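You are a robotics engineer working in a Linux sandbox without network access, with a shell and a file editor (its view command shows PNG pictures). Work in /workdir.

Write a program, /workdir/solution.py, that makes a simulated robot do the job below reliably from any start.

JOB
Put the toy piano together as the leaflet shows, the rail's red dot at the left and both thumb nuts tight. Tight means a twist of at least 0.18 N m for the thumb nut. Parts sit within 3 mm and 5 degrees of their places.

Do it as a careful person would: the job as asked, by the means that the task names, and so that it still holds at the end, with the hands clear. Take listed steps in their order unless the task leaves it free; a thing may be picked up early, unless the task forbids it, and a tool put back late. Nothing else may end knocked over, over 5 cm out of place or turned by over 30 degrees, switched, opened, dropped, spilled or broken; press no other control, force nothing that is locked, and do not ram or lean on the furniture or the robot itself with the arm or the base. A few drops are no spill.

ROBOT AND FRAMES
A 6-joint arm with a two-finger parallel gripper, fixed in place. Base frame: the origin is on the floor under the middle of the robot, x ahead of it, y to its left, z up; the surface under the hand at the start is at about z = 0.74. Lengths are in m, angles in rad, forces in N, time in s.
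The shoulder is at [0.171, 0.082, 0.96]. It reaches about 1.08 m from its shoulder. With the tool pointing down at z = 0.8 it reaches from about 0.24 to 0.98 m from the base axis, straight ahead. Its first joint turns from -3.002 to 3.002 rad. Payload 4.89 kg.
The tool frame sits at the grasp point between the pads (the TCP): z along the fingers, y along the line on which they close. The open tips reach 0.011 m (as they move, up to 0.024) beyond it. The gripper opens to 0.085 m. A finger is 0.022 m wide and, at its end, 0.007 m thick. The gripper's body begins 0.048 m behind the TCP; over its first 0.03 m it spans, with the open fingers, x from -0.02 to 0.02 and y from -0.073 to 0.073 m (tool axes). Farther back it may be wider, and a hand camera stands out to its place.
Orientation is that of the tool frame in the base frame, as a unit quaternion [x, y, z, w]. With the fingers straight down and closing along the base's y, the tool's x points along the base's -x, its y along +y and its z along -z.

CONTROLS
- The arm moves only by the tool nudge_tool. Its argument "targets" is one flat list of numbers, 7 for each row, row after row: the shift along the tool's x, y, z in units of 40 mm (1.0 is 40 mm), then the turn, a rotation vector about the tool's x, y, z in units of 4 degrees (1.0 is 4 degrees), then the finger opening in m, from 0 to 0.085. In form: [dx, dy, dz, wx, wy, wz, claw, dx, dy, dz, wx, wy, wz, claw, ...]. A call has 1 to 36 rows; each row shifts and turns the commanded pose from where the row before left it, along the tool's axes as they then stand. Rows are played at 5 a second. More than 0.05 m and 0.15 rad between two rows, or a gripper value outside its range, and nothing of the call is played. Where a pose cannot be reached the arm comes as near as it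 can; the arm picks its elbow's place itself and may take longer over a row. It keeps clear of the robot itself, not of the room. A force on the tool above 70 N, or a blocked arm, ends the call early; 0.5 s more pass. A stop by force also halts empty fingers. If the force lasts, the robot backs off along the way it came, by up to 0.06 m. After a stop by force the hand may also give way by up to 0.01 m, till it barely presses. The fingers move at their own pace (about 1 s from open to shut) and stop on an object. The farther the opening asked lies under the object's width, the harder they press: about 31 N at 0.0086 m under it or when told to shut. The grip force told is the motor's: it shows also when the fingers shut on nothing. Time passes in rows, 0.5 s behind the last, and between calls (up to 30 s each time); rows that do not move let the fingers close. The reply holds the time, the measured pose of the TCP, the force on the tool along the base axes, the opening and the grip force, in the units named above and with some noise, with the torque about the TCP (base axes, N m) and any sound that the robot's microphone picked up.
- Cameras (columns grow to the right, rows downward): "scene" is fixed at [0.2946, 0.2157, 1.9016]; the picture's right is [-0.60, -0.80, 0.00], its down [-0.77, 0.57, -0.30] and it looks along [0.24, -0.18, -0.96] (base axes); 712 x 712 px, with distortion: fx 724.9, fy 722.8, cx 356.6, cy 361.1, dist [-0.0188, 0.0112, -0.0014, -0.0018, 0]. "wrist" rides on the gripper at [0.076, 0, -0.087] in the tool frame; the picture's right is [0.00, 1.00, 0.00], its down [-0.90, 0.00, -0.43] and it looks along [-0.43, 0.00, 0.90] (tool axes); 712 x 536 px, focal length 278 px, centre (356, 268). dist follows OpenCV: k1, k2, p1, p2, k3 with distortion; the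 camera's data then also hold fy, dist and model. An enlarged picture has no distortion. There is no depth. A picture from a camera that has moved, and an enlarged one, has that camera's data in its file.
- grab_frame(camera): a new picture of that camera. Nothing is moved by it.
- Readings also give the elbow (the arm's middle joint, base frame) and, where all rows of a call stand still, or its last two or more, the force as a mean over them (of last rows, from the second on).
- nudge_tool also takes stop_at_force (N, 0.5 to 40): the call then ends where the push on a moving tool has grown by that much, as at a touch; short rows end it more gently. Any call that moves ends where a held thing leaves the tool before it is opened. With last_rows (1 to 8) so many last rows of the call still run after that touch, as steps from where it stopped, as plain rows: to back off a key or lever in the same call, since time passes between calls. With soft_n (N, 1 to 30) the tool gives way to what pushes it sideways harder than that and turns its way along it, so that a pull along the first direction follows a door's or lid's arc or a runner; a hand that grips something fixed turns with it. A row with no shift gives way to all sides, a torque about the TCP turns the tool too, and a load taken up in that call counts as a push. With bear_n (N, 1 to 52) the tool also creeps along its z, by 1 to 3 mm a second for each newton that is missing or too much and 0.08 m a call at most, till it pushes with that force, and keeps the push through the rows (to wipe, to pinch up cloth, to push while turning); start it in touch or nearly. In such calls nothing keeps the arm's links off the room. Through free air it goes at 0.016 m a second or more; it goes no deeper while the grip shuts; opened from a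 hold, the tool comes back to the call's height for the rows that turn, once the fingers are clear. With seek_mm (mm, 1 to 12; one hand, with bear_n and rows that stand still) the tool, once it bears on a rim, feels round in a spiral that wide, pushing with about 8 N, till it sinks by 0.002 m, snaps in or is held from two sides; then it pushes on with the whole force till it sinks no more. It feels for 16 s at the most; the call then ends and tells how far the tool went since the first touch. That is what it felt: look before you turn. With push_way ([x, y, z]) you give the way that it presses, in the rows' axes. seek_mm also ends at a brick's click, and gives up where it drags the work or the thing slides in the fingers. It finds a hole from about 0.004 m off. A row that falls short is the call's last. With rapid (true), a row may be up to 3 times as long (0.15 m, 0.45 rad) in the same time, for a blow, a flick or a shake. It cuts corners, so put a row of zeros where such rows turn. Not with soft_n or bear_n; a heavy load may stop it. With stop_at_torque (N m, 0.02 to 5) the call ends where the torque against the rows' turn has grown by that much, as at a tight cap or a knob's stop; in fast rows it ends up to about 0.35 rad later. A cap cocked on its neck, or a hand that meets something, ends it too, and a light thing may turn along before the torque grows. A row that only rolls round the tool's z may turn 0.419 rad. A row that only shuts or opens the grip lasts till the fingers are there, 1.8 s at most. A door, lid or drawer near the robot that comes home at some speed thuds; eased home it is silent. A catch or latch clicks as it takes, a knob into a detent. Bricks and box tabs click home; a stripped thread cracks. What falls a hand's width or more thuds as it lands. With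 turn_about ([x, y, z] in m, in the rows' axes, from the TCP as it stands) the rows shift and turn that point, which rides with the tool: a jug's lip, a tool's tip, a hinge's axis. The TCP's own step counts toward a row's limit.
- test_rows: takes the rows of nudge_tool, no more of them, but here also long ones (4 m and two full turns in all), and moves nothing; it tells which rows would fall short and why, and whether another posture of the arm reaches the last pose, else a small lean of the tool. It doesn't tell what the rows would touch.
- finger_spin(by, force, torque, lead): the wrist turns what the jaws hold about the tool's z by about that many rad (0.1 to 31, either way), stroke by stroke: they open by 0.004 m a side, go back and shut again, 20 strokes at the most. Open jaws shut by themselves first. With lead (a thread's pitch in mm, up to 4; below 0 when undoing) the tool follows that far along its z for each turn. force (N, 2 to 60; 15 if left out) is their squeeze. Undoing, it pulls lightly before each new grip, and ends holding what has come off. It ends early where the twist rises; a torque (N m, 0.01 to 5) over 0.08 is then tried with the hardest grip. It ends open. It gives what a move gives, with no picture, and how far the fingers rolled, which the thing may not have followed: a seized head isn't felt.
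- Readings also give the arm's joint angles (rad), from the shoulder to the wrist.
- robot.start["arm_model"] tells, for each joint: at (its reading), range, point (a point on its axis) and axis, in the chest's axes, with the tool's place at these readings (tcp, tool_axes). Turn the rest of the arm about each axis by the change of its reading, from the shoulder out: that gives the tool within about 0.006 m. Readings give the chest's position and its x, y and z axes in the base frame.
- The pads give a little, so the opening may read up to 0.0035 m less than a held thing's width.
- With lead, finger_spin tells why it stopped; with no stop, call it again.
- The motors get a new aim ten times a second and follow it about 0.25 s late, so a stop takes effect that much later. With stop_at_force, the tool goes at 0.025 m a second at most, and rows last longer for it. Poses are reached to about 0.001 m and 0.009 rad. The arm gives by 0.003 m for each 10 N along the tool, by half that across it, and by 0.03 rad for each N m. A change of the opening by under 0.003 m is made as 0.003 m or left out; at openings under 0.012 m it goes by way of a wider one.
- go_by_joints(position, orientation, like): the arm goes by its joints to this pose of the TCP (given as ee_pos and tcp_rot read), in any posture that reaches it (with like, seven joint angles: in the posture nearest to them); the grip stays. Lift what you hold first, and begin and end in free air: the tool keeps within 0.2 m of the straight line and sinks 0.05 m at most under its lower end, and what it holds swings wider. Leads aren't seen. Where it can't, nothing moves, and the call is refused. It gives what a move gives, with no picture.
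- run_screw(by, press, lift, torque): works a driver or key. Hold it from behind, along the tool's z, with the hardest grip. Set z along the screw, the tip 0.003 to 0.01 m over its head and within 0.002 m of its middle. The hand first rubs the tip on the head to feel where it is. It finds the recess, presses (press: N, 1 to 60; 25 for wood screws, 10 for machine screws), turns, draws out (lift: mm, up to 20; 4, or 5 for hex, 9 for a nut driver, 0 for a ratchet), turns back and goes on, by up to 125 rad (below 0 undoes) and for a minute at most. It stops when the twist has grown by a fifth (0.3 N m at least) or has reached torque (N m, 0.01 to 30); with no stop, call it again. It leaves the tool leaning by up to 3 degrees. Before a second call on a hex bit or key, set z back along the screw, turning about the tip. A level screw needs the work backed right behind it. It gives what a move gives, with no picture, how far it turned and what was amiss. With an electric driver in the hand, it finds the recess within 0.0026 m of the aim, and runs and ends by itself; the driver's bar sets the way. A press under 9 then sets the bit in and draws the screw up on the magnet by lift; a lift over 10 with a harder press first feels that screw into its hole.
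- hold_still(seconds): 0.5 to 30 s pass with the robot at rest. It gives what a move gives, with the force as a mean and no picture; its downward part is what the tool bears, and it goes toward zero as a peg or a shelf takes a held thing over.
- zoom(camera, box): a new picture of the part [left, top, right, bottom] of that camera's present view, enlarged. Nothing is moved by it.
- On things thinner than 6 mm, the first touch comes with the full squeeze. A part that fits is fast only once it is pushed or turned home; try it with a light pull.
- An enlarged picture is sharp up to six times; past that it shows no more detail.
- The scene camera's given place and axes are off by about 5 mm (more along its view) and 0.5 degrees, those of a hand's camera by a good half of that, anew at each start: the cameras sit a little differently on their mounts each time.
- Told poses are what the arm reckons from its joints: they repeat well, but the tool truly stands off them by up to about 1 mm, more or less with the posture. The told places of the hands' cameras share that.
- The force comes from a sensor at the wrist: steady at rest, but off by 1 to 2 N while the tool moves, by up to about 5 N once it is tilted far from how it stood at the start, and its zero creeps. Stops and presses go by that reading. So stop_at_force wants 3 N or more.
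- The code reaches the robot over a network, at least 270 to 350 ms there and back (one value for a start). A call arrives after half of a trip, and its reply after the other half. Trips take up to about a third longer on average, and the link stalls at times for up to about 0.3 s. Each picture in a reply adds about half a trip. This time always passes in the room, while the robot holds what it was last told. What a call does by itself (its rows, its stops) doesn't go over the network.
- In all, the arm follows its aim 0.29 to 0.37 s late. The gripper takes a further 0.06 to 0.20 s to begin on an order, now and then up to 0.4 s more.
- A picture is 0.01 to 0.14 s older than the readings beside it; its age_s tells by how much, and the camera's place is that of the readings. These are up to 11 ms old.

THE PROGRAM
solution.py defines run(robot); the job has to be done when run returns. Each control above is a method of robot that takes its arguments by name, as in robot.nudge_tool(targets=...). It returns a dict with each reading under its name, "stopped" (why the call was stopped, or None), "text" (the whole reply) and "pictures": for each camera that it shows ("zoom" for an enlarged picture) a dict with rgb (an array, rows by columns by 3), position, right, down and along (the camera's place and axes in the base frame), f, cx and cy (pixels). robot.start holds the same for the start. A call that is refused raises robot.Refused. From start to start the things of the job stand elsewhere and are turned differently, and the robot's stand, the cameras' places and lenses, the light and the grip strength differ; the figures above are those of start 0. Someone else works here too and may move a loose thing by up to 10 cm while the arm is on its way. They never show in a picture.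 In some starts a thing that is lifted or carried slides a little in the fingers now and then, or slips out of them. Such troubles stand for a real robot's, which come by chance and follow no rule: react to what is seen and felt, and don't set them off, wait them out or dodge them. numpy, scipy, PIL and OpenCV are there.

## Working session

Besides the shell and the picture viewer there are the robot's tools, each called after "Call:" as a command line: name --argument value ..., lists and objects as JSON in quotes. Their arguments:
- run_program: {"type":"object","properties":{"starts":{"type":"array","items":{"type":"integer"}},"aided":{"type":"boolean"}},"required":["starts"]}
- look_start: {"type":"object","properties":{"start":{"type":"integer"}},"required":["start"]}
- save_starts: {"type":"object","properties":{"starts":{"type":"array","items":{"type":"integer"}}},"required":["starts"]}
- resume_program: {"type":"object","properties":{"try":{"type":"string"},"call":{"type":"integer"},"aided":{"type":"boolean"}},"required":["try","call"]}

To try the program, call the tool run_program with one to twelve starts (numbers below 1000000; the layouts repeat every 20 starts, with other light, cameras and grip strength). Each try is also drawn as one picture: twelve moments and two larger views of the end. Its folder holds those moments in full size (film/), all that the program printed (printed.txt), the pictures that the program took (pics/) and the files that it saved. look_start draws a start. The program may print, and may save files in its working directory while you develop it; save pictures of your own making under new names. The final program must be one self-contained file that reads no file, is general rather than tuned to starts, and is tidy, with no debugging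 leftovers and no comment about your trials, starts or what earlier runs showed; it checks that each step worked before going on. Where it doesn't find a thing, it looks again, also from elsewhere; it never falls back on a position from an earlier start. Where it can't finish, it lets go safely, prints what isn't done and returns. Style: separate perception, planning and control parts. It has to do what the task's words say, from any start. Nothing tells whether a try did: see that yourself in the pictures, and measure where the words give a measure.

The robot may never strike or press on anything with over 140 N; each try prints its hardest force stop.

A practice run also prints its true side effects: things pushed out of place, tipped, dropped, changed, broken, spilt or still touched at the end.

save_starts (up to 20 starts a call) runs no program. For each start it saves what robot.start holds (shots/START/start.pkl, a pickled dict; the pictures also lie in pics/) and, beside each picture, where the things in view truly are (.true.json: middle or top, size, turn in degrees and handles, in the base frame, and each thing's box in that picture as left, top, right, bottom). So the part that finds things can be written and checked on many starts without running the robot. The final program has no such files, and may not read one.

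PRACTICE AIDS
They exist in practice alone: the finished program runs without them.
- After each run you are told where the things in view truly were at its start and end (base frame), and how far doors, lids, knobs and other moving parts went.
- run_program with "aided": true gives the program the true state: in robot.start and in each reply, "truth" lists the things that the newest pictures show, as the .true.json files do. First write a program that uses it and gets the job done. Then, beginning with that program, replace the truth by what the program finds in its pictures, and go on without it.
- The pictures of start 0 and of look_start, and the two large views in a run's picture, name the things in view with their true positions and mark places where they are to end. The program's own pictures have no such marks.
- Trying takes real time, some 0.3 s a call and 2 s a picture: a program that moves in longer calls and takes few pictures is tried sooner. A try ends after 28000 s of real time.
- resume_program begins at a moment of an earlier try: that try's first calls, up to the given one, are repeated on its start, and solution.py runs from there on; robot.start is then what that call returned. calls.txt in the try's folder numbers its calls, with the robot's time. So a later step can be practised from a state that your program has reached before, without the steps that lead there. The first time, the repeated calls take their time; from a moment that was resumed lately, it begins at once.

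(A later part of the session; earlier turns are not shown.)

```bash
cd /workdir/dev; cat devtools.py lib.py summ.py x4.py; cat /tmp/r7.sh /tmp/t10.py /tmp/t4.py /tmp/v2.py; ls /workdir /workdir/runs 2>/dev/null | head -50
```

```text
import pickle, os
np.set_printoptions(suppress=True, precision=1, linewidth=200)
def _fmt(a):
    if isinstance(a, np.ndarray): return '[' + ' '.join(f'{v:.1f}' if abs(a).max() > .5 else f'{v:.2f}' for v in a.ravel()) + ']'
    if isinstance(a, (float, np.floating)): return f'{a:.2f}'
    if isinstance(a, (tuple, list)): return ' '.join(map(_fmt, a))
    return str(a)
CALLS = [0]
def note(*a):
    with open('notes.txt', 'a') as f: f.write(f'{CALLS[0]} ' + _fmt(a) + '\n')
class Counting:
    def __init__(s, robot): s._r = robot; s.start = robot.start; s.Refused = robot.Refused
    def __getattr__(s, n):
        f = getattr(s._r, n)
        def g(**k):
            CALLS[0] += 1
            r = f(**k)
            if r.get('stopped'): note('   STOP', r['stopped'])
            s.last = r
            if 'sound' in r.get('text', ''): note('   SOUND', [l for l in r['text'].split('\n') if 'sound' in l])
            if 'ee_pos' in r:
                t = np.array(k.get('targets', [0] * 7)).reshape(-1, 7)
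                with open('trace.txt', 'a') as o: o.write(f'{CALLS[0]} {n} ' + _fmt((len(t), t[:, :3].sum(0) * 40, t[:, 3:6].sum(0) * 4, t[-1, 6] * 1000, '->', np.array(r['ee_pos']) * 1000, r['grip_width'] * 1000, np.array(r['force']), np.array(r['torque']), r['stopped'])) + str({a: b for a, b in k.items() if a != 'targets'}) + '\n')
                with open('texts.txt', 'a') as o: o.write(f'{CALLS[0]} ' + r['text'] + '\n')
            return r
        return g
def dump(c, name, prefix='state'):
    b = c.bench; P = lambda x: x and (x.kind, x.pose, x.worth)
    pickle.dump(dict(calls=CALLS[0], kin=c.router.kinematics.__dict__, lens=c.arm.lens.offset, offset=c.arm.offset, claw=c.arm.claw, hold=c.arm.hold, case=P(b.case), mat=P(b.mat), stand=P(b.stand), loose=[P(x) for x in b.loose], seated=b.seated, load=P(c.load), width=c.width,
       arm={k: getattr(c.arm, k) for k in ('tool', 'reading', 'joints', 'opening', 'force', 'torque', 'stopped')}), open(f'{prefix}_{name}.pkl', 'wb'))
def restore(robot, d):
    def B(t):
        if t is None: return None
        b = Body(t[0], t[1]); b.worth = t[2]; return b
    c = Carrier.__new__(Carrier); k = Kinematics.__new__(Kinematics); k.__dict__.update(d['kin']); c.router = Router(k)
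    a = c.arm = Arm.__new__(Arm); a.robot = robot; a.lens = Lens(); a.lens.offset = d['lens']; a.offset = d['offset']; a.claw = d['claw']; a.__dict__.update(d['arm'])
    b = c.bench = Bench(); b.case = B(d['case']); a.hold = d.get('hold'); b.mat = B(d['mat']); b.stand = B(d['stand']); b.loose = [B(x) for x in d['loose']]; b.seated = d['seated']; c.load = B(d['load']); c.width = d['width']; CALLS[0] = d['calls']
    return c

def resumed(robot):
    return restore(robot, pickle.load(open(open('/workdir/dev/resume.txt').read().strip(), 'rb')))

def job_of(c):
    j = Job.__new__(Job); j.carrier = c; j.arm, j.bench = c.arm, c.bench; j.scout, j.fitter = Scout(c), Fitter(c); return j
_run = run
def run(robot):
    _run(Counting(robot))
_CARRIER = []
_ci = Carrier.__init__
def _carrier_init(self, robot): _ci(self, robot); _CARRIER.append(self)
Carrier.__init__ = _carrier_init
_ph = Arm.photograph
def _photograph(self, *a):
    v = _ph(self, *a)
    if _CARRIER and _CARRIER[0].bench.case: dump(_CARRIER[0], CALLS[0], 'shot')
    return v
Arm.photograph = _photograph
import glob,json,sys,time,pickle,os
from PIL import Image
exec(compile(''.join(open(f).read() for f in sorted(glob.glob('/workdir/dev/src/[a-f]*.py'))),'lib','exec'))
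np.set_printoptions(suppress=True,precision=2,linewidth=170)
def loadpic(path):
    d=json.load(open(path[:-4]+'.json')); d['rgb']=np.array(Image.open(path).convert('RGB')); return d
def truth(k):
    out={}
    for f in glob.glob(f'/workdir/shots/{k%20}/pics/*.true.json'):
        for t in json.load(open(f))['things']: out[tuple(t['centre'])]=t
    return list(out.values())
def true_case(k):
    t=[t for t in truth(k) if 'case' in t['name']][0]
    return Body('case',shift(t['centre'][0]*1000,t['centre'][1]*1000,t['foot_top_z'][0]*1000)@turn(Z,t['yaw']))
def overlay(view,bodies,others=(),scale=1,crop=None):
    im=cv2.resize(view.rgb,None,fx=scale,fy=scale,interpolation=cv2.INTER_CUBIC)
    for b in bodies:
        t=Trace(b,view,[o for o in others if o is not b],3.0)
        s=t.strength[:,15:18].max(1) if len(t.points) else []
        for u,q in zip(view.project(t.points),s):
            cv2.circle(im,tuple((((u+.5)*scale-.5)*16).astype(int)),14,(0,255,255) if q>.3 else (255,0,255),-1,cv2.LINE_AA,4)
    return im
def sheet(ims,cols,path):
    h=max(i.shape[0] for i in ims);w=max(i.shape[1] for i in ims)
    m=np.zeros((h*((len(ims)+cols-1)//cols),w*cols,3),np.uint8)
    for k,i in enumerate(ims):
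        if i.ndim==2: i=np.dstack([i]*3)
        m[k//cols*h:k//cols*h+i.shape[0],k%cols*w:k%cols*w+i.shape[1]]=i
    Image.fromarray(m).save(path)
def survey_data(k):
    d=[d for d in sorted(glob.glob(f'/workdir/runs/*_start{k}')) if os.path.exists(d+'/cal.pkl') or os.path.exists(d+'/state_survey.pkl')][-1]; lens=Lens()
    if os.path.exists(d+'/cal.pkl'): C,lens.offset,_=pickle.load(open(d+'/cal.pkl','rb'))
    else: s=pickle.load(open(d+'/state_survey.pkl','rb')); C,lens.offset=s['case'][1],s['lens']
    return Body('case',C),[View(loadpic(f),85.1,lens) for f in sorted(glob.glob(d+'/pics/*zoom.png'))[:17]]
def picpath(run,call):
    d=glob.glob(f'/workdir/runs/{run}*')[0] if not run.startswith('/') else run
    calls=sorted(int(os.path.basename(f)[5:-4]) for f in glob.glob(d+'/shot_*.pkl'))
    fs=sorted(glob.glob(d+'/pics/*.png'),key=lambda f:int(os.path.basename(f).split('_')[0])); fs=[f for f in fs if not os.path.basename(f).startswith('000')]
    return fs[len(fs)-len(calls)+calls.index(call)]
def state(run,name):
    d=glob.glob(f'/workdir/runs/{run}*')[0]
    s=pickle.load(open(f'{d}/state_{name}.pkl','rb')) if isinstance(name,str) else pickle.load(open(f'{d}/shot_{name}.pkl','rb'))
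    def B(t):
        if t is None: return None
        b=Body(t[0],t[1]); b.worth=t[2]; return b
    b=Bench(); b.case=B(s['case']); b.mat=B(s['mat']); b.stand=B(s['stand']); b.loose=[B(x) for x in s['loose']]; b.seated=s['seated']
    b.lens=Lens(); b.lens.offset=s['lens']; b.load=B(s['load']); b.width=s['width']; b.opening=s['width'] or s['arm']['opening']
    b.kin=Kinematics.__new__(Kinematics); b.kin.__dict__.update(s['kin']); b.arm=s['arm']; return b
def shot(run,call):
    b=state(run,call); return b,View(loadpic(picpath(run,call)),b.opening,b.lens)
import sys,glob,re,os
for d in sorted(glob.glob(f'/workdir/runs/{sys.argv[1]}*')):
    if not os.path.exists(d+'/notes.txt'): continue
    L=open(d+'/notes.txt').read().split('\n'); print('##',os.path.basename(d),open(d+'/printed.txt').read().strip().split('\n')[-1][:90])
    step='';tries={};out=[]
    for l in L:
        m=re.match(r'(\d+) == (.*)',l)
        if m: step=m.group(2).replace('white key ','W').replace('sharp key ','S').replace(' thumb nut','').replace('music ',''); tries[step]=0
        if '  low' in l: tries[step]+=1
        if 'SETBACK' in l or 'SOUND' in l or 'again' in l and 'case again' not in l or 'STOP' in l and 'as much as was asked' not in l and 'torque' not in l and 'left the tool' not in l: out.append(f'   {step}: '+re.sub(' +',' ',l)[:120])
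    print('  tries',' '.join(f'{k}:{v}' for k,v in tries.items() if v!=1))
    print('\n'.join(out[:int(sys.argv[2]) if len(sys.argv)>2 else 12]))

def run(robot):
    robot = Counting(robot)
    job = Job(robot); job.take_stock(2); dump(job.carrier, 'survey')
    for name, kind, place in STEPS[13:]:
        note('==', name)
        if not job.carry_out(kind, place): break
        dump(job.carrier, len(job.bench.seated))
    job.withdraw()
export OMP_NUM_THREADS=1 OPENBLAS_NUM_THREADS=1; (python3 /tmp/t7.py 127 128 135 136 > /tmp/o1 2>&1 &  python3 /tmp/t7.py 109 125 132 102 0 >/tmp/o2 2>&1; wait); cat /tmp/o1 /tmp/o2 | cut -c1-130
exec(open('/workdir/dev/lib.py').read())
for k in map(int,sys.argv[1:]):
    case,views=survey_data(k); mat=find_mat(views,case); f=f'/tmp/bench{k}.pkl'
    bench=Bench(); bench.case=case; bench.mat=mat
    if not os.path.exists(f):
        ch=Chart(case.pose,(-580,580),(-340,170),1.5)
        for fam in FAMILIES: bench.loose+=find_parts(fam,fam.count,ch,views,mat,bench.solids())
        pickle.dump([(b.kind,b.pose) for b in bench.loose],open(f,'wb'))
    bench.loose=[Body(*a) for a in pickle.load(open(f,'rb'))]
    bench.stand=with_stand(bench.loose[-1])[0]
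    kin=Kinematics(pickle.load(open(f'/workdir/shots/{k%20}/start.pkl','rb'))); pl=Planner(Router(kin),bench); print('==',k,len(bench.loose))
    seats={'rail':shift(0,13,34),'thumb nut':shift(-107,13,60),'music rest':shift(0,SLOT_Y,128),'sharp key':shift(0,13,16)}
    for b in bench.loose:
        t=time.time(); seat=bench.seat(b.kind,seats.get(b.kind,shift(-82.25,13,16))); obs=bench.obstacles(without=[b]); p=None
        for rolls,way in itertools.product(([0],[9,-9]),(pl.straight_to,pl.by_way_of_table)):
            p=way(seat,b,obs,rolls)
            if p: break
        if not p or p.spot or rolls!=[0] or p.opening<p.grip.width+17 or time.time()-t>1:
            print(b.kind,carry(inverse(case.pose),b.middle).round(),rolls,p and (p.opening,p.grip.width,carry(p.grip.tool,(0,0,tip_reach(p.grip.width))).round(1),p.grip.tool[:3,2],p.spot and (p.spot.pose[2,:3],carry(inverse(case.pose),p.spot.middle).round())),round(time.time()-t,1))
exec(open('/workdir/dev/lib.py').read())
b=state('020_start207',562); R=Router(b.kin); P=Planner(R,b)
b.seated=b.seated+[STEPS[13][1:]]
seat=b.seat('thumb nut',raised(STEPS[14][2],12))
part,plan=P.next_move(seat)
print('case',b.case.pose[:3,3],heading(b.case.pose[:3,0]),'joints',b.arm['joints'],'lims',b.kin.lowest,b.kin.highest)
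end=plan.tool@shift(z=-55); goal=b.kin.solve(end); print('goal',goal, end[:3,3])
def dbg(start,joints,end,opening,obst,load=None):
    goal=R.kinematics.solve(end); roll=np.degrees(goal[6]-joints[6]); low=min(start[2,3],end[2,3])
    for level in low + np.array([0, 15, 30, 45, 65, 90, 120, 160, 210, 270]):
        ts,te=(raised(t,max(0,level-t[2,3])) for t in (start,end)); cr=R.across(ts,te,roll)
        room=min(R.room(t,opening,obst,load) for t in cr[:-1]); j=np.clip(joints,R.kinematics.lowest,R.kinematics.highest); why='ok'
        for k,t in enumerate([ts]+cr[1::2]+[end]):
            j2=R.kinematics.solve(t,j)
            if j2 is None: why=f'ik {k} of {len(cr)//2} {j}'; break
            j=j2
            if not R.wrist_clear(j,obst): why=f'wrist {k} of {len(cr)//2} '+str([(o.kind,round(o.distance(R.kinematics.wrist(j)).min())) for o in obst if o.distance(R.kinematics.wrist(j)).min()<63]); break
        print(round(level),round(room,1),why)
dbg(b.arm['tool'],b.arm['joints'],end,43,b.obstacles())
exec(open('/workdir/dev/lib.py').read())
ims=[]
for a in sys.argv[1:]:
    run,c=a.split(':'); im=np.array(Image.open(picpath(run,int(c))).convert('RGB')); cv2.putText(im,a,(5,25),0,.7,(255,255,0),2); ims.append(im)
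sheet(ims,2 if len(ims) in (2,4) else 3,'/tmp/v.png')
/workdir:
backup
dev
pics
runs
shots
solution.py
start0

/workdir/runs:
002_start0
003_start0
004_start0
005_start0
006_start0
007_start100
007_start101
007_start102
007_start103
007_start104
007_start105
007_start106
007_start107
007_start108
007_start109
008_start127
009_start102
009_start109
009_start125
009_start128
009_start132
009_start135
009_start136
010_start0
011_start0
012_start0
013_start0
014_start0
015_start0
016_start0
017_start0
018_start0
019_start102
019_start109
019_start135
020_start202
020_start205
020_start207
020_start208
020_start210
```

```bash
cd /workdir; python3 dev/summ.py 020 30; ls runs/020_start213; sed -n 1,400p runs/020_start213/notes.txt | cut -c1-170 | tail -90
```

```text
## 020_start202 Setback with the sharp key: the sharp key isn't home
  tries S2:3
   S2: 245 check again 0.64 [0.2 0.2 0.9 0.7 -1.6 0.4]
   S3: 270 check again 0.76 [0.4 5.7 19.0 2.2 -5.8 0.9]
   S3: 270 SETBACK the sharp key isn't home
## 020_start205 Not done: right thumb nut, music rest
  tries W8:2 S3:5 S4:3 S5:12
   right: 650 SETBACK the thumb nut doesn't get tight
   right: 691 SETBACK there is no thumb nut that can be taken
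   right: 726 SETBACK there is no thumb nut that can be taken
   right: 761 SETBACK there is no thumb nut that can be taken
   right: 796 SETBACK there is no thumb nut that can be taken
   right: 831 SETBACK there is no thumb nut that can be taken
## 020_start207 Not done: right thumb nut, music rest
  tries W2:2 W6:2 S1:5 S2:8 S3:13 S5:3 right:0
   S3: 418 SETBACK the sharp key doesn't go in
   S5: 495 SETBACK the part slipped out of the fingers
   left: 562 SETBACK there is no route
   left: 576 SETBACK there is no route
   left: 594 SETBACK there is no route
   left: 645 SETBACK there is no route
   right: 724 SETBACK there is no route
   right: 728 SETBACK the camera can't be brought to bear
   right: 729 SETBACK the camera can't be brought to bear
   right: 730 SETBACK the camera can't be brought to bear
   right: 731 SETBACK the camera can't be brought to bear
   right: 732 SETBACK the camera can't be brought to bear
## 020_start208 Setback with the plain key: there is no plain key that can be taken
  tries 
   W8: 296 check again 0.80 [-0.3 1.3 17.7 3.2 0.6 0.1]
   W8: 296 SETBACK the plain key isn't home
   W8: 367 SETBACK there is no plain key that can be taken
## 020_start210 Not done: white key 7, white key 8, sharp key 1, sharp key 2, sharp key 3, sharp key 4, sh
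  tries W1:2 W4:2 W7:0
   W7: 205 SETBACK the part slipped out of the fingers
   W7: 221 SETBACK the part slipped out of the fingers
   W7: 228 SETBACK there is no left-notched key that can be taken
   W7: 269 SETBACK there is no left-notched key that can be taken
   W7: 310 SETBACK there is no left-notched key that can be taken
   W7: 351 SETBACK there is no left-notched key that can be taken
## 020_start213 The piano is put together.
  tries W6:2 S4:2 S5:3

## 020_start216 Not done: left thumb nut, right thumb nut, music rest
  tries W1:3 W7:2 S4:39 left:37
   W4: 167 held again 0.51 [-3.8 -0.0 -3.3 -1.1 -4.6 0.5]
   W7: 246 SETBACK the left-notched key has been moved
   W7: 261 SETBACK the part slipped out of the fingers
   S4: 465 SETBACK the sharp key doesn't go in
   S4: 581 SETBACK the sharp key doesn't go in
   S4: 705 SETBACK the sharp key doesn't go in
   left: 876 SETBACK the part slipped out of the fingers
   left: 979 SETBACK the thumb nut doesn't get tight
   left: 1102 SETBACK the thumb nut doesn't go in
   left: 1231 SETBACK the thumb nut doesn't go in
   left: 1286 SETBACK the part slipped out of the fingers
   left: 1413 SETBACK the thumb nut doesn't go in
## 020_start219 Setback with the right-notched key: the right-notched key isn't home
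  tries 
   W1: 114 check again 0.66 [0.3 1.2 17.4 3.2 -0.7 0.1]
   W1: 114 SETBACK the right-notched key isn't home
calls.txt
film
film.png
notes.txt
pics
printed.txt
shot_10.pkl
shot_103.pkl
shot_109.pkl
shot_111.pkl
shot_113.pkl
shot_118.pkl
shot_12.pkl
shot_127.pkl
shot_129.pkl
shot_131.pkl
shot_136.pkl
shot_14.pkl
shot_142.pkl
shot_144.pkl
shot_146.pkl
shot_151.pkl
shot_159.pkl
shot_16.pkl
shot_161.pkl
shot_163.pkl
shot_168.pkl
shot_18.pkl
shot_182.pkl
shot_184.pkl
shot_186.pkl
shot_191.pkl
shot_193.pkl
shot_199.pkl
shot_20.pkl
shot_201.pkl
shot_203.pkl
shot_208.pkl
shot_210.pkl
shot_216.pkl
shot_218.pkl
shot_22.pkl
shot_220.pkl
shot_225.pkl
shot_227.pkl
shot_233.pkl
shot_235.pkl
shot_237.pkl
shot_24.pkl
shot_242.pkl
shot_249.pkl
shot_251.pkl
shot_253.pkl
shot_258.pkl
shot_26.pkl
shot_260.pkl
shot_274.pkl
shot_276.pkl
shot_278.pkl
shot_28.pkl
shot_283.pkl
shot_285.pkl
shot_30.pkl
shot_302.pkl
shot_304.pkl
shot_316.pkl
shot_318.pkl
shot_32.pkl
shot_320.pkl
shot_325.pkl
shot_330.pkl
shot_332.pkl
shot_334.pkl
shot_34.pkl
shot_340.pkl
shot_354.pkl
shot_356.pkl
shot_358.pkl
shot_36.pkl
shot_363.pkl
shot_365.pkl
shot_38.pkl
shot_4.pkl
shot_40.pkl
shot_403.pkl
shot_405.pkl
shot_407.pkl
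shot_412.pkl
shot_414.pkl
shot_42.pkl
shot_44.pkl
shot_46.pkl
shot_463.pkl
shot_465.pkl
shot_467.pkl
shot_473.pkl
shot_48.pkl
shot_481.pkl
shot_50.pkl
shot_52.pkl
shot_54.pkl
shot_56.pkl
shot_58.pkl
shot_6.pkl
shot_60.pkl
shot_62.pkl
shot_64.pkl
shot_69.pkl
shot_71.pkl
shot_77.pkl
shot_79.pkl
shot_8.pkl
shot_81.pkl
shot_86.pkl
shot_94.pkl
shot_96.pkl
shot_98.pkl
solution.py
state_1.pkl
state_10.pkl
state_11.pkl
state_12.pkl
state_13.pkl
state_14.pkl
state_15.pkl
state_16.pkl
state_17.pkl
state_2.pkl
state_3.pkl
state_4.pkl
state_5.pkl
state_6.pkl
state_7.pkl
state_8.pkl
state_9.pkl
state_survey.pkl
texts.txt
trace.txt
268   low True 6 False [-0.0 -0.3 15.0 -0.1 -0.3 15.1] [0.1 -0.3 0.6] [0.07 0.04 0.00]
271   low True 2 True [-0.2 -0.6 11.5 -0.3 -0.6 11.6] [0.2 -0.1 0.9] [0.06 0.02 -0.01]
274   check 0.62 [0.00 -0.00 -0.38 0.01 -0.00 0.01]
274 == sharp key 5
276 seen sharp key 0.78 [0.46 -0.43 -0.01 -0.01 0.06 -0.01] None 18.00
278   still 0.79 [-0.13 -0.07 -0.03 -0.06 0.01 -0.01]
280 take [-0.16 0.00 0.08 -0.00 0.09 -0.00] 0.00 [0.00 -0.20 0.50]
283   held 0.74 [0.06 -0.00 -0.02 0.02 -0.09 0.10] [0.3 -0.7 0.2]
283   case 0.44 [-0.07 -0.50 0.01 0.00 0.00 -0.27]
285   case again 0.67 [-0.04 -0.09 0.01 0.00 0.00 -0.08]
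295    STOP stopped in row 4: the force on the tool changed by as much as was asked; the commanded pose now lies on the row's line, as far along as the tool got
295   low True 8 False [-0.7 0.4 16.8 -0.9 0.4 16.6] [0.8 -0.4 0.8] [0.06 0.08 0.00]
300    STOP stopped in row 4: the force on the tool changed by as much as was asked; the commanded pose now lies on the row's line, as far along as the tool got
300   low True 4 False [0.4 -0.3 14.3 0.3 -0.3 14.4] [0.7 0.2 0.4] [0.05 0.01 0.02]
302   held 0.77 [-0.1 -0.0 0.5 -0.2 -0.8 0.3] [0.10 -0.40 0.30]
302   case 0.38 [-0.10 -0.44 -0.00 0.00 0.00 -0.20]
304   case again 0.69 [0.19 -0.20 0.00 0.00 0.00 -0.06]
313   low True 7 True [0.2 0.2 11.7 0.0 0.2 11.5] [0.6 0.1 0.4] [0.04 0.03 0.01]
316   check 0.61 [0.0 0.3 1.6 1.7 -1.7 0.1]
316 == rail
318 seen rail 0.92 [-0.13 -0.30 -0.00 0.05 0.03 -0.03] [0.0 0.0 1.0] 18.00
320   still 0.91 [-0.14 0.20 0.13 0.04 0.03 -0.03]
322 take [-0.5 -0.0 0.1 0.0 -0.1 0.0] 0.20 [0.2 -0.5 0.7]
325   held 0.91 [0.19 -0.02 0.23 -0.04 -0.11 0.21] [0.00 -0.30 -0.20]
327    STOP stopped in row 8: the force on the tool changed by as much as was asked; the commanded pose now lies on the row's line, as far along as the tool got
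327   down True [0.0 -0.5 1.7 0.2 -0.1 0.0] [0.5 0.2 1.1]
330   lies rail 0.99 [0.7 -0.8 0.9 -0.0 -0.2 -0.0]
332 seen rail 1.00 [0.3 0.5 0.0 -0.0 -0.1 0.1] None 18.00
334   still 0.96 [-0.43 -0.07 0.29 -0.00 0.11 -0.02]
336 take [-0.10 0.00 -0.10 -0.00 0.03 0.00] 0.20 [-0.1 0.4 1.4]
340   held 0.93 [0.5 -0.0 0.1 0.3 0.3 -0.2] [-1.3 -1.1 -0.3]
340   case 0.63 [-0.7 0.5 -0.4 0.0 -0.0 -0.0]
342    STOP stopped in row 3: the force on the tool changed by as much as was asked; the commanded pose now lies on the row's line, as far along as the tool got
351   low False 9 True [0.4 0.8 17.8 0.4 0.3 18.4] [0.7 0.0 -0.9] [-0.06 0.06 0.05]
354   check 0.96 [0.4 -0.5 0.6 1.0 -0.0 -0.3]
354 == left thumb nut
356 seen thumb nut 0.87 [0.0 0.5 0.0 -0.0 0.0 -0.6] None 18.00
358   still 0.84 [-0.18 0.16 0.04 0.01 0.01 -0.07]
360 take [0.14 -0.00 -0.07 0.00 -0.25 -0.00] 0.00 [0.4 0.0 0.9]
363   held 0.77 [-0.07 -0.01 -0.06 -0.02 -0.06 0.00] [0.30 0.10 0.00]
363   case 0.16 [-0.40 -0.11 -0.00 0.00 0.00 -0.12]
365   case again 0.64 [-0.3 -1.0 0.0 -0.0 0.0 -0.0]
368    STOP stopped in row 7: the force on the tool changed by as much as was asked; the commanded pose now lies on the row's line, as far along as the tool got
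368   low True 1 False [0.2 -0.1 5.2] [0.50 -0.30 0.40] [0.00 0.07 0.00]
371   strokes True 5.19 [-0.3 -0.6 -4.9 -0.3 0.1 39.8] 25.20 [0.6 -0.1 0.4] [-5.0 12.0 2.0]
374   strokes True 4.53 [-0.2 -0.3 -5.2 0.0 -0.1 39.9] 25.60 [-0.10 -0.30 0.10] [1.0 1.0 3.0]
377   strokes True 3.86 [-0.2 -0.2 -3.7 -0.0 0.1 40.0] 25.20 [0.30 -0.20 0.10] [3.0 5.0 2.0]
380   strokes True 3.19 [-0.3 -0.1 -3.0 -0.1 -0.0 40.0] 25.60 [0.20 0.10 0.40] [-6.0 3.0 2.0]
383   strokes True 2.53 [-0.1 -0.3 -2.3 -0.0 0.1 39.9] 25.20 [0.20 -0.10 0.40] [1.0 3.0 2.0]
386   strokes True 1.86 [-0.0 -0.1 -1.6 0.0 -0.1 39.9] 25.60 [0.3 -0.2 0.6] [2.0 3.0 2.0]
389   strokes True 1.19 [0.0 -0.1 -1.9 -0.1 -0.0 40.0] 26.00 [0.40 -0.10 0.20] [0.0 7.0 4.0]
392   strokes True 0.53 [-0.3 -0.5 0.3 -0.2 0.0 40.0] 25.20 [-1.1 -0.6 0.7] [5.0 -1.0 3.0]
395   strokes True -0.14 [0.0 0.0 -0.4 0.0 -0.1 40.2] 25.60 [0.5 -0.7 0.4] [5.0 8.0 1.0]
398    STOP stopped in row 28: the torque grew by the amount asked; the commanded pose is now the measured one
398   strokes False -0.81 [0.0 0.0 0.1 -0.1 -0.0 39.5] 26.00 [0.50 -0.30 0.40] [-1.0 9.0 7.0]
401    STOP the twist at the wrist rose to the torque asked for
401   tighten True [0.2 0.3 0.1 -0.0 -0.0 6.6] the twist at the wrist rose to the torque asked for
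403   check 0.81 [-0.1 -0.1 -0.3 1.0 -0.9 -5.9]
403 == right thumb nut
405 seen thumb nut 0.84 [-0.04 -0.18 0.00 0.01 -0.01 -0.44] None 18.00
407   still 0.79 [0.01 -0.19 -0.00 0.01 0.01 -0.05]
409 take [-0.05 0.00 0.31 0.00 -0.16 -0.00] 0.40 [0.3 0.1 0.6]
412   held 0.79 [0.38 -0.00 0.10 -0.01 -0.09 0.00] [0.50 0.20 0.40]
412   case 0.12 [0.06 0.25 0.00 -0.00 -0.00 0.12]
414   case again 0.64 [-0.23 0.44 0.04 -0.00 0.00 0.04]
417    STOP stopped in row 6: the force on the tool changed by as much as was asked; the commanded pose now lies on the row's line, as far along as the tool got
417   low True 1 False [0.1 -0.2 6.7] [0.2 -0.2 0.9] [0.05 -0.01 0.00]
420   strokes True 6.71 [-0.6 -0.2 -6.3 -0.1 -0.1 20.2] 26.00 [0.00 -0.50 0.50] [3.0 4.0 2.0]
424   strokes True 6.04 [-0.6 -0.1 -5.7 0.0 -0.1 20.0] 25.60 [0.3 -1.0 0.5] [11.0 7.0 0.0]
428   strokes True 5.37 [-0.5 -0.0 -5.2 -0.0 0.1 20.0] 25.20 [0.0 -0.5 0.6] [-1.0 6.0 1.0]
431   strokes True 4.71 [-0.4 -0.0 -4.8 0.2 -0.2 20.4] 25.20 [-0.2 0.0 0.8] [-2.0 4.0 2.0]
435   strokes True 4.04 [-0.6 -0.1 -3.5 0.0 -0.1 20.0] 25.60 [-0.10 0.00 0.40] [-4.0 3.0 -2.0]
438   strokes True 3.37 [-0.6 -0.4 -2.8 -0.1 -0.0 20.0] 26.00 [-0.10 -0.40 0.40] [2.0 3.0 2.0]
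442   strokes True 2.71 [-0.5 -0.2 -2.7 0.1 -0.1 20.2] 25.20 [0.2 -0.6 0.1] [4.0 9.0 2.0]
446   strokes True 2.04 [-0.3 0.0 -1.2 0.3 -0.2 19.9] 26.00 [-1.0 0.0 1.0] [-2.0 0.0 2.0]
449   strokes True 1.37 [-0.3 -0.2 -1.3 -0.1 0.1 20.0] 25.20 [-0.7 -0.4 0.6] [-6.0 5.0 1.0]
452   strokes True 0.71 [-0.1 -0.1 -0.7 -0.0 -0.2 20.3] 25.60 [-1.0 -2.7 0.2] [-3.0 -6.0 5.0]
456    STOP stopped in row 4: the torque grew by the amount asked; the commanded pose is now the measured one
456   strokes False 0.04 [0.8 0.0 0.2 -0.5 0.2 -21.9] 25.20 [1.2 -0.1 0.6] [8.0 3.0 -26.0]
461    STOP the twist at the wrist rose to the torque asked for
461   tighten True [0.5 -0.0 -0.3 -0.3 -0.4 -16.3] the twist at the wrist rose to the torque asked for
463   check 0.81 [-0.2 -0.3 0.0 1.2 0.6 -11.3]
463 == music rest
465 seen music rest 0.94 [-0.8 0.3 0.1 0.0 -0.0 -0.1] None 18.00
467   still 0.76 [-0.5 -0.0 0.1 0.0 -0.0 -0.1]
470 take [-0.05 0.00 -0.35 -0.00 0.15 -0.00] 0.00 [0.00 0.00 0.30]
473   held 0.77 [-0.10 -0.02 -0.03 -0.01 -0.19 0.03] [0.6 0.0 0.0]
473   case 0.63 [-0.6 -0.4 -0.3 0.0 0.0 0.1]
478   low True 3 True [-0.7 0.1 2.4 -0.7 0.1 1.9] [0.7 0.1 0.5] [-0.04 0.09 0.01]
481   check 0.88 [-0.3 0.0 1.6 0.0 0.0 -0.0]
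```

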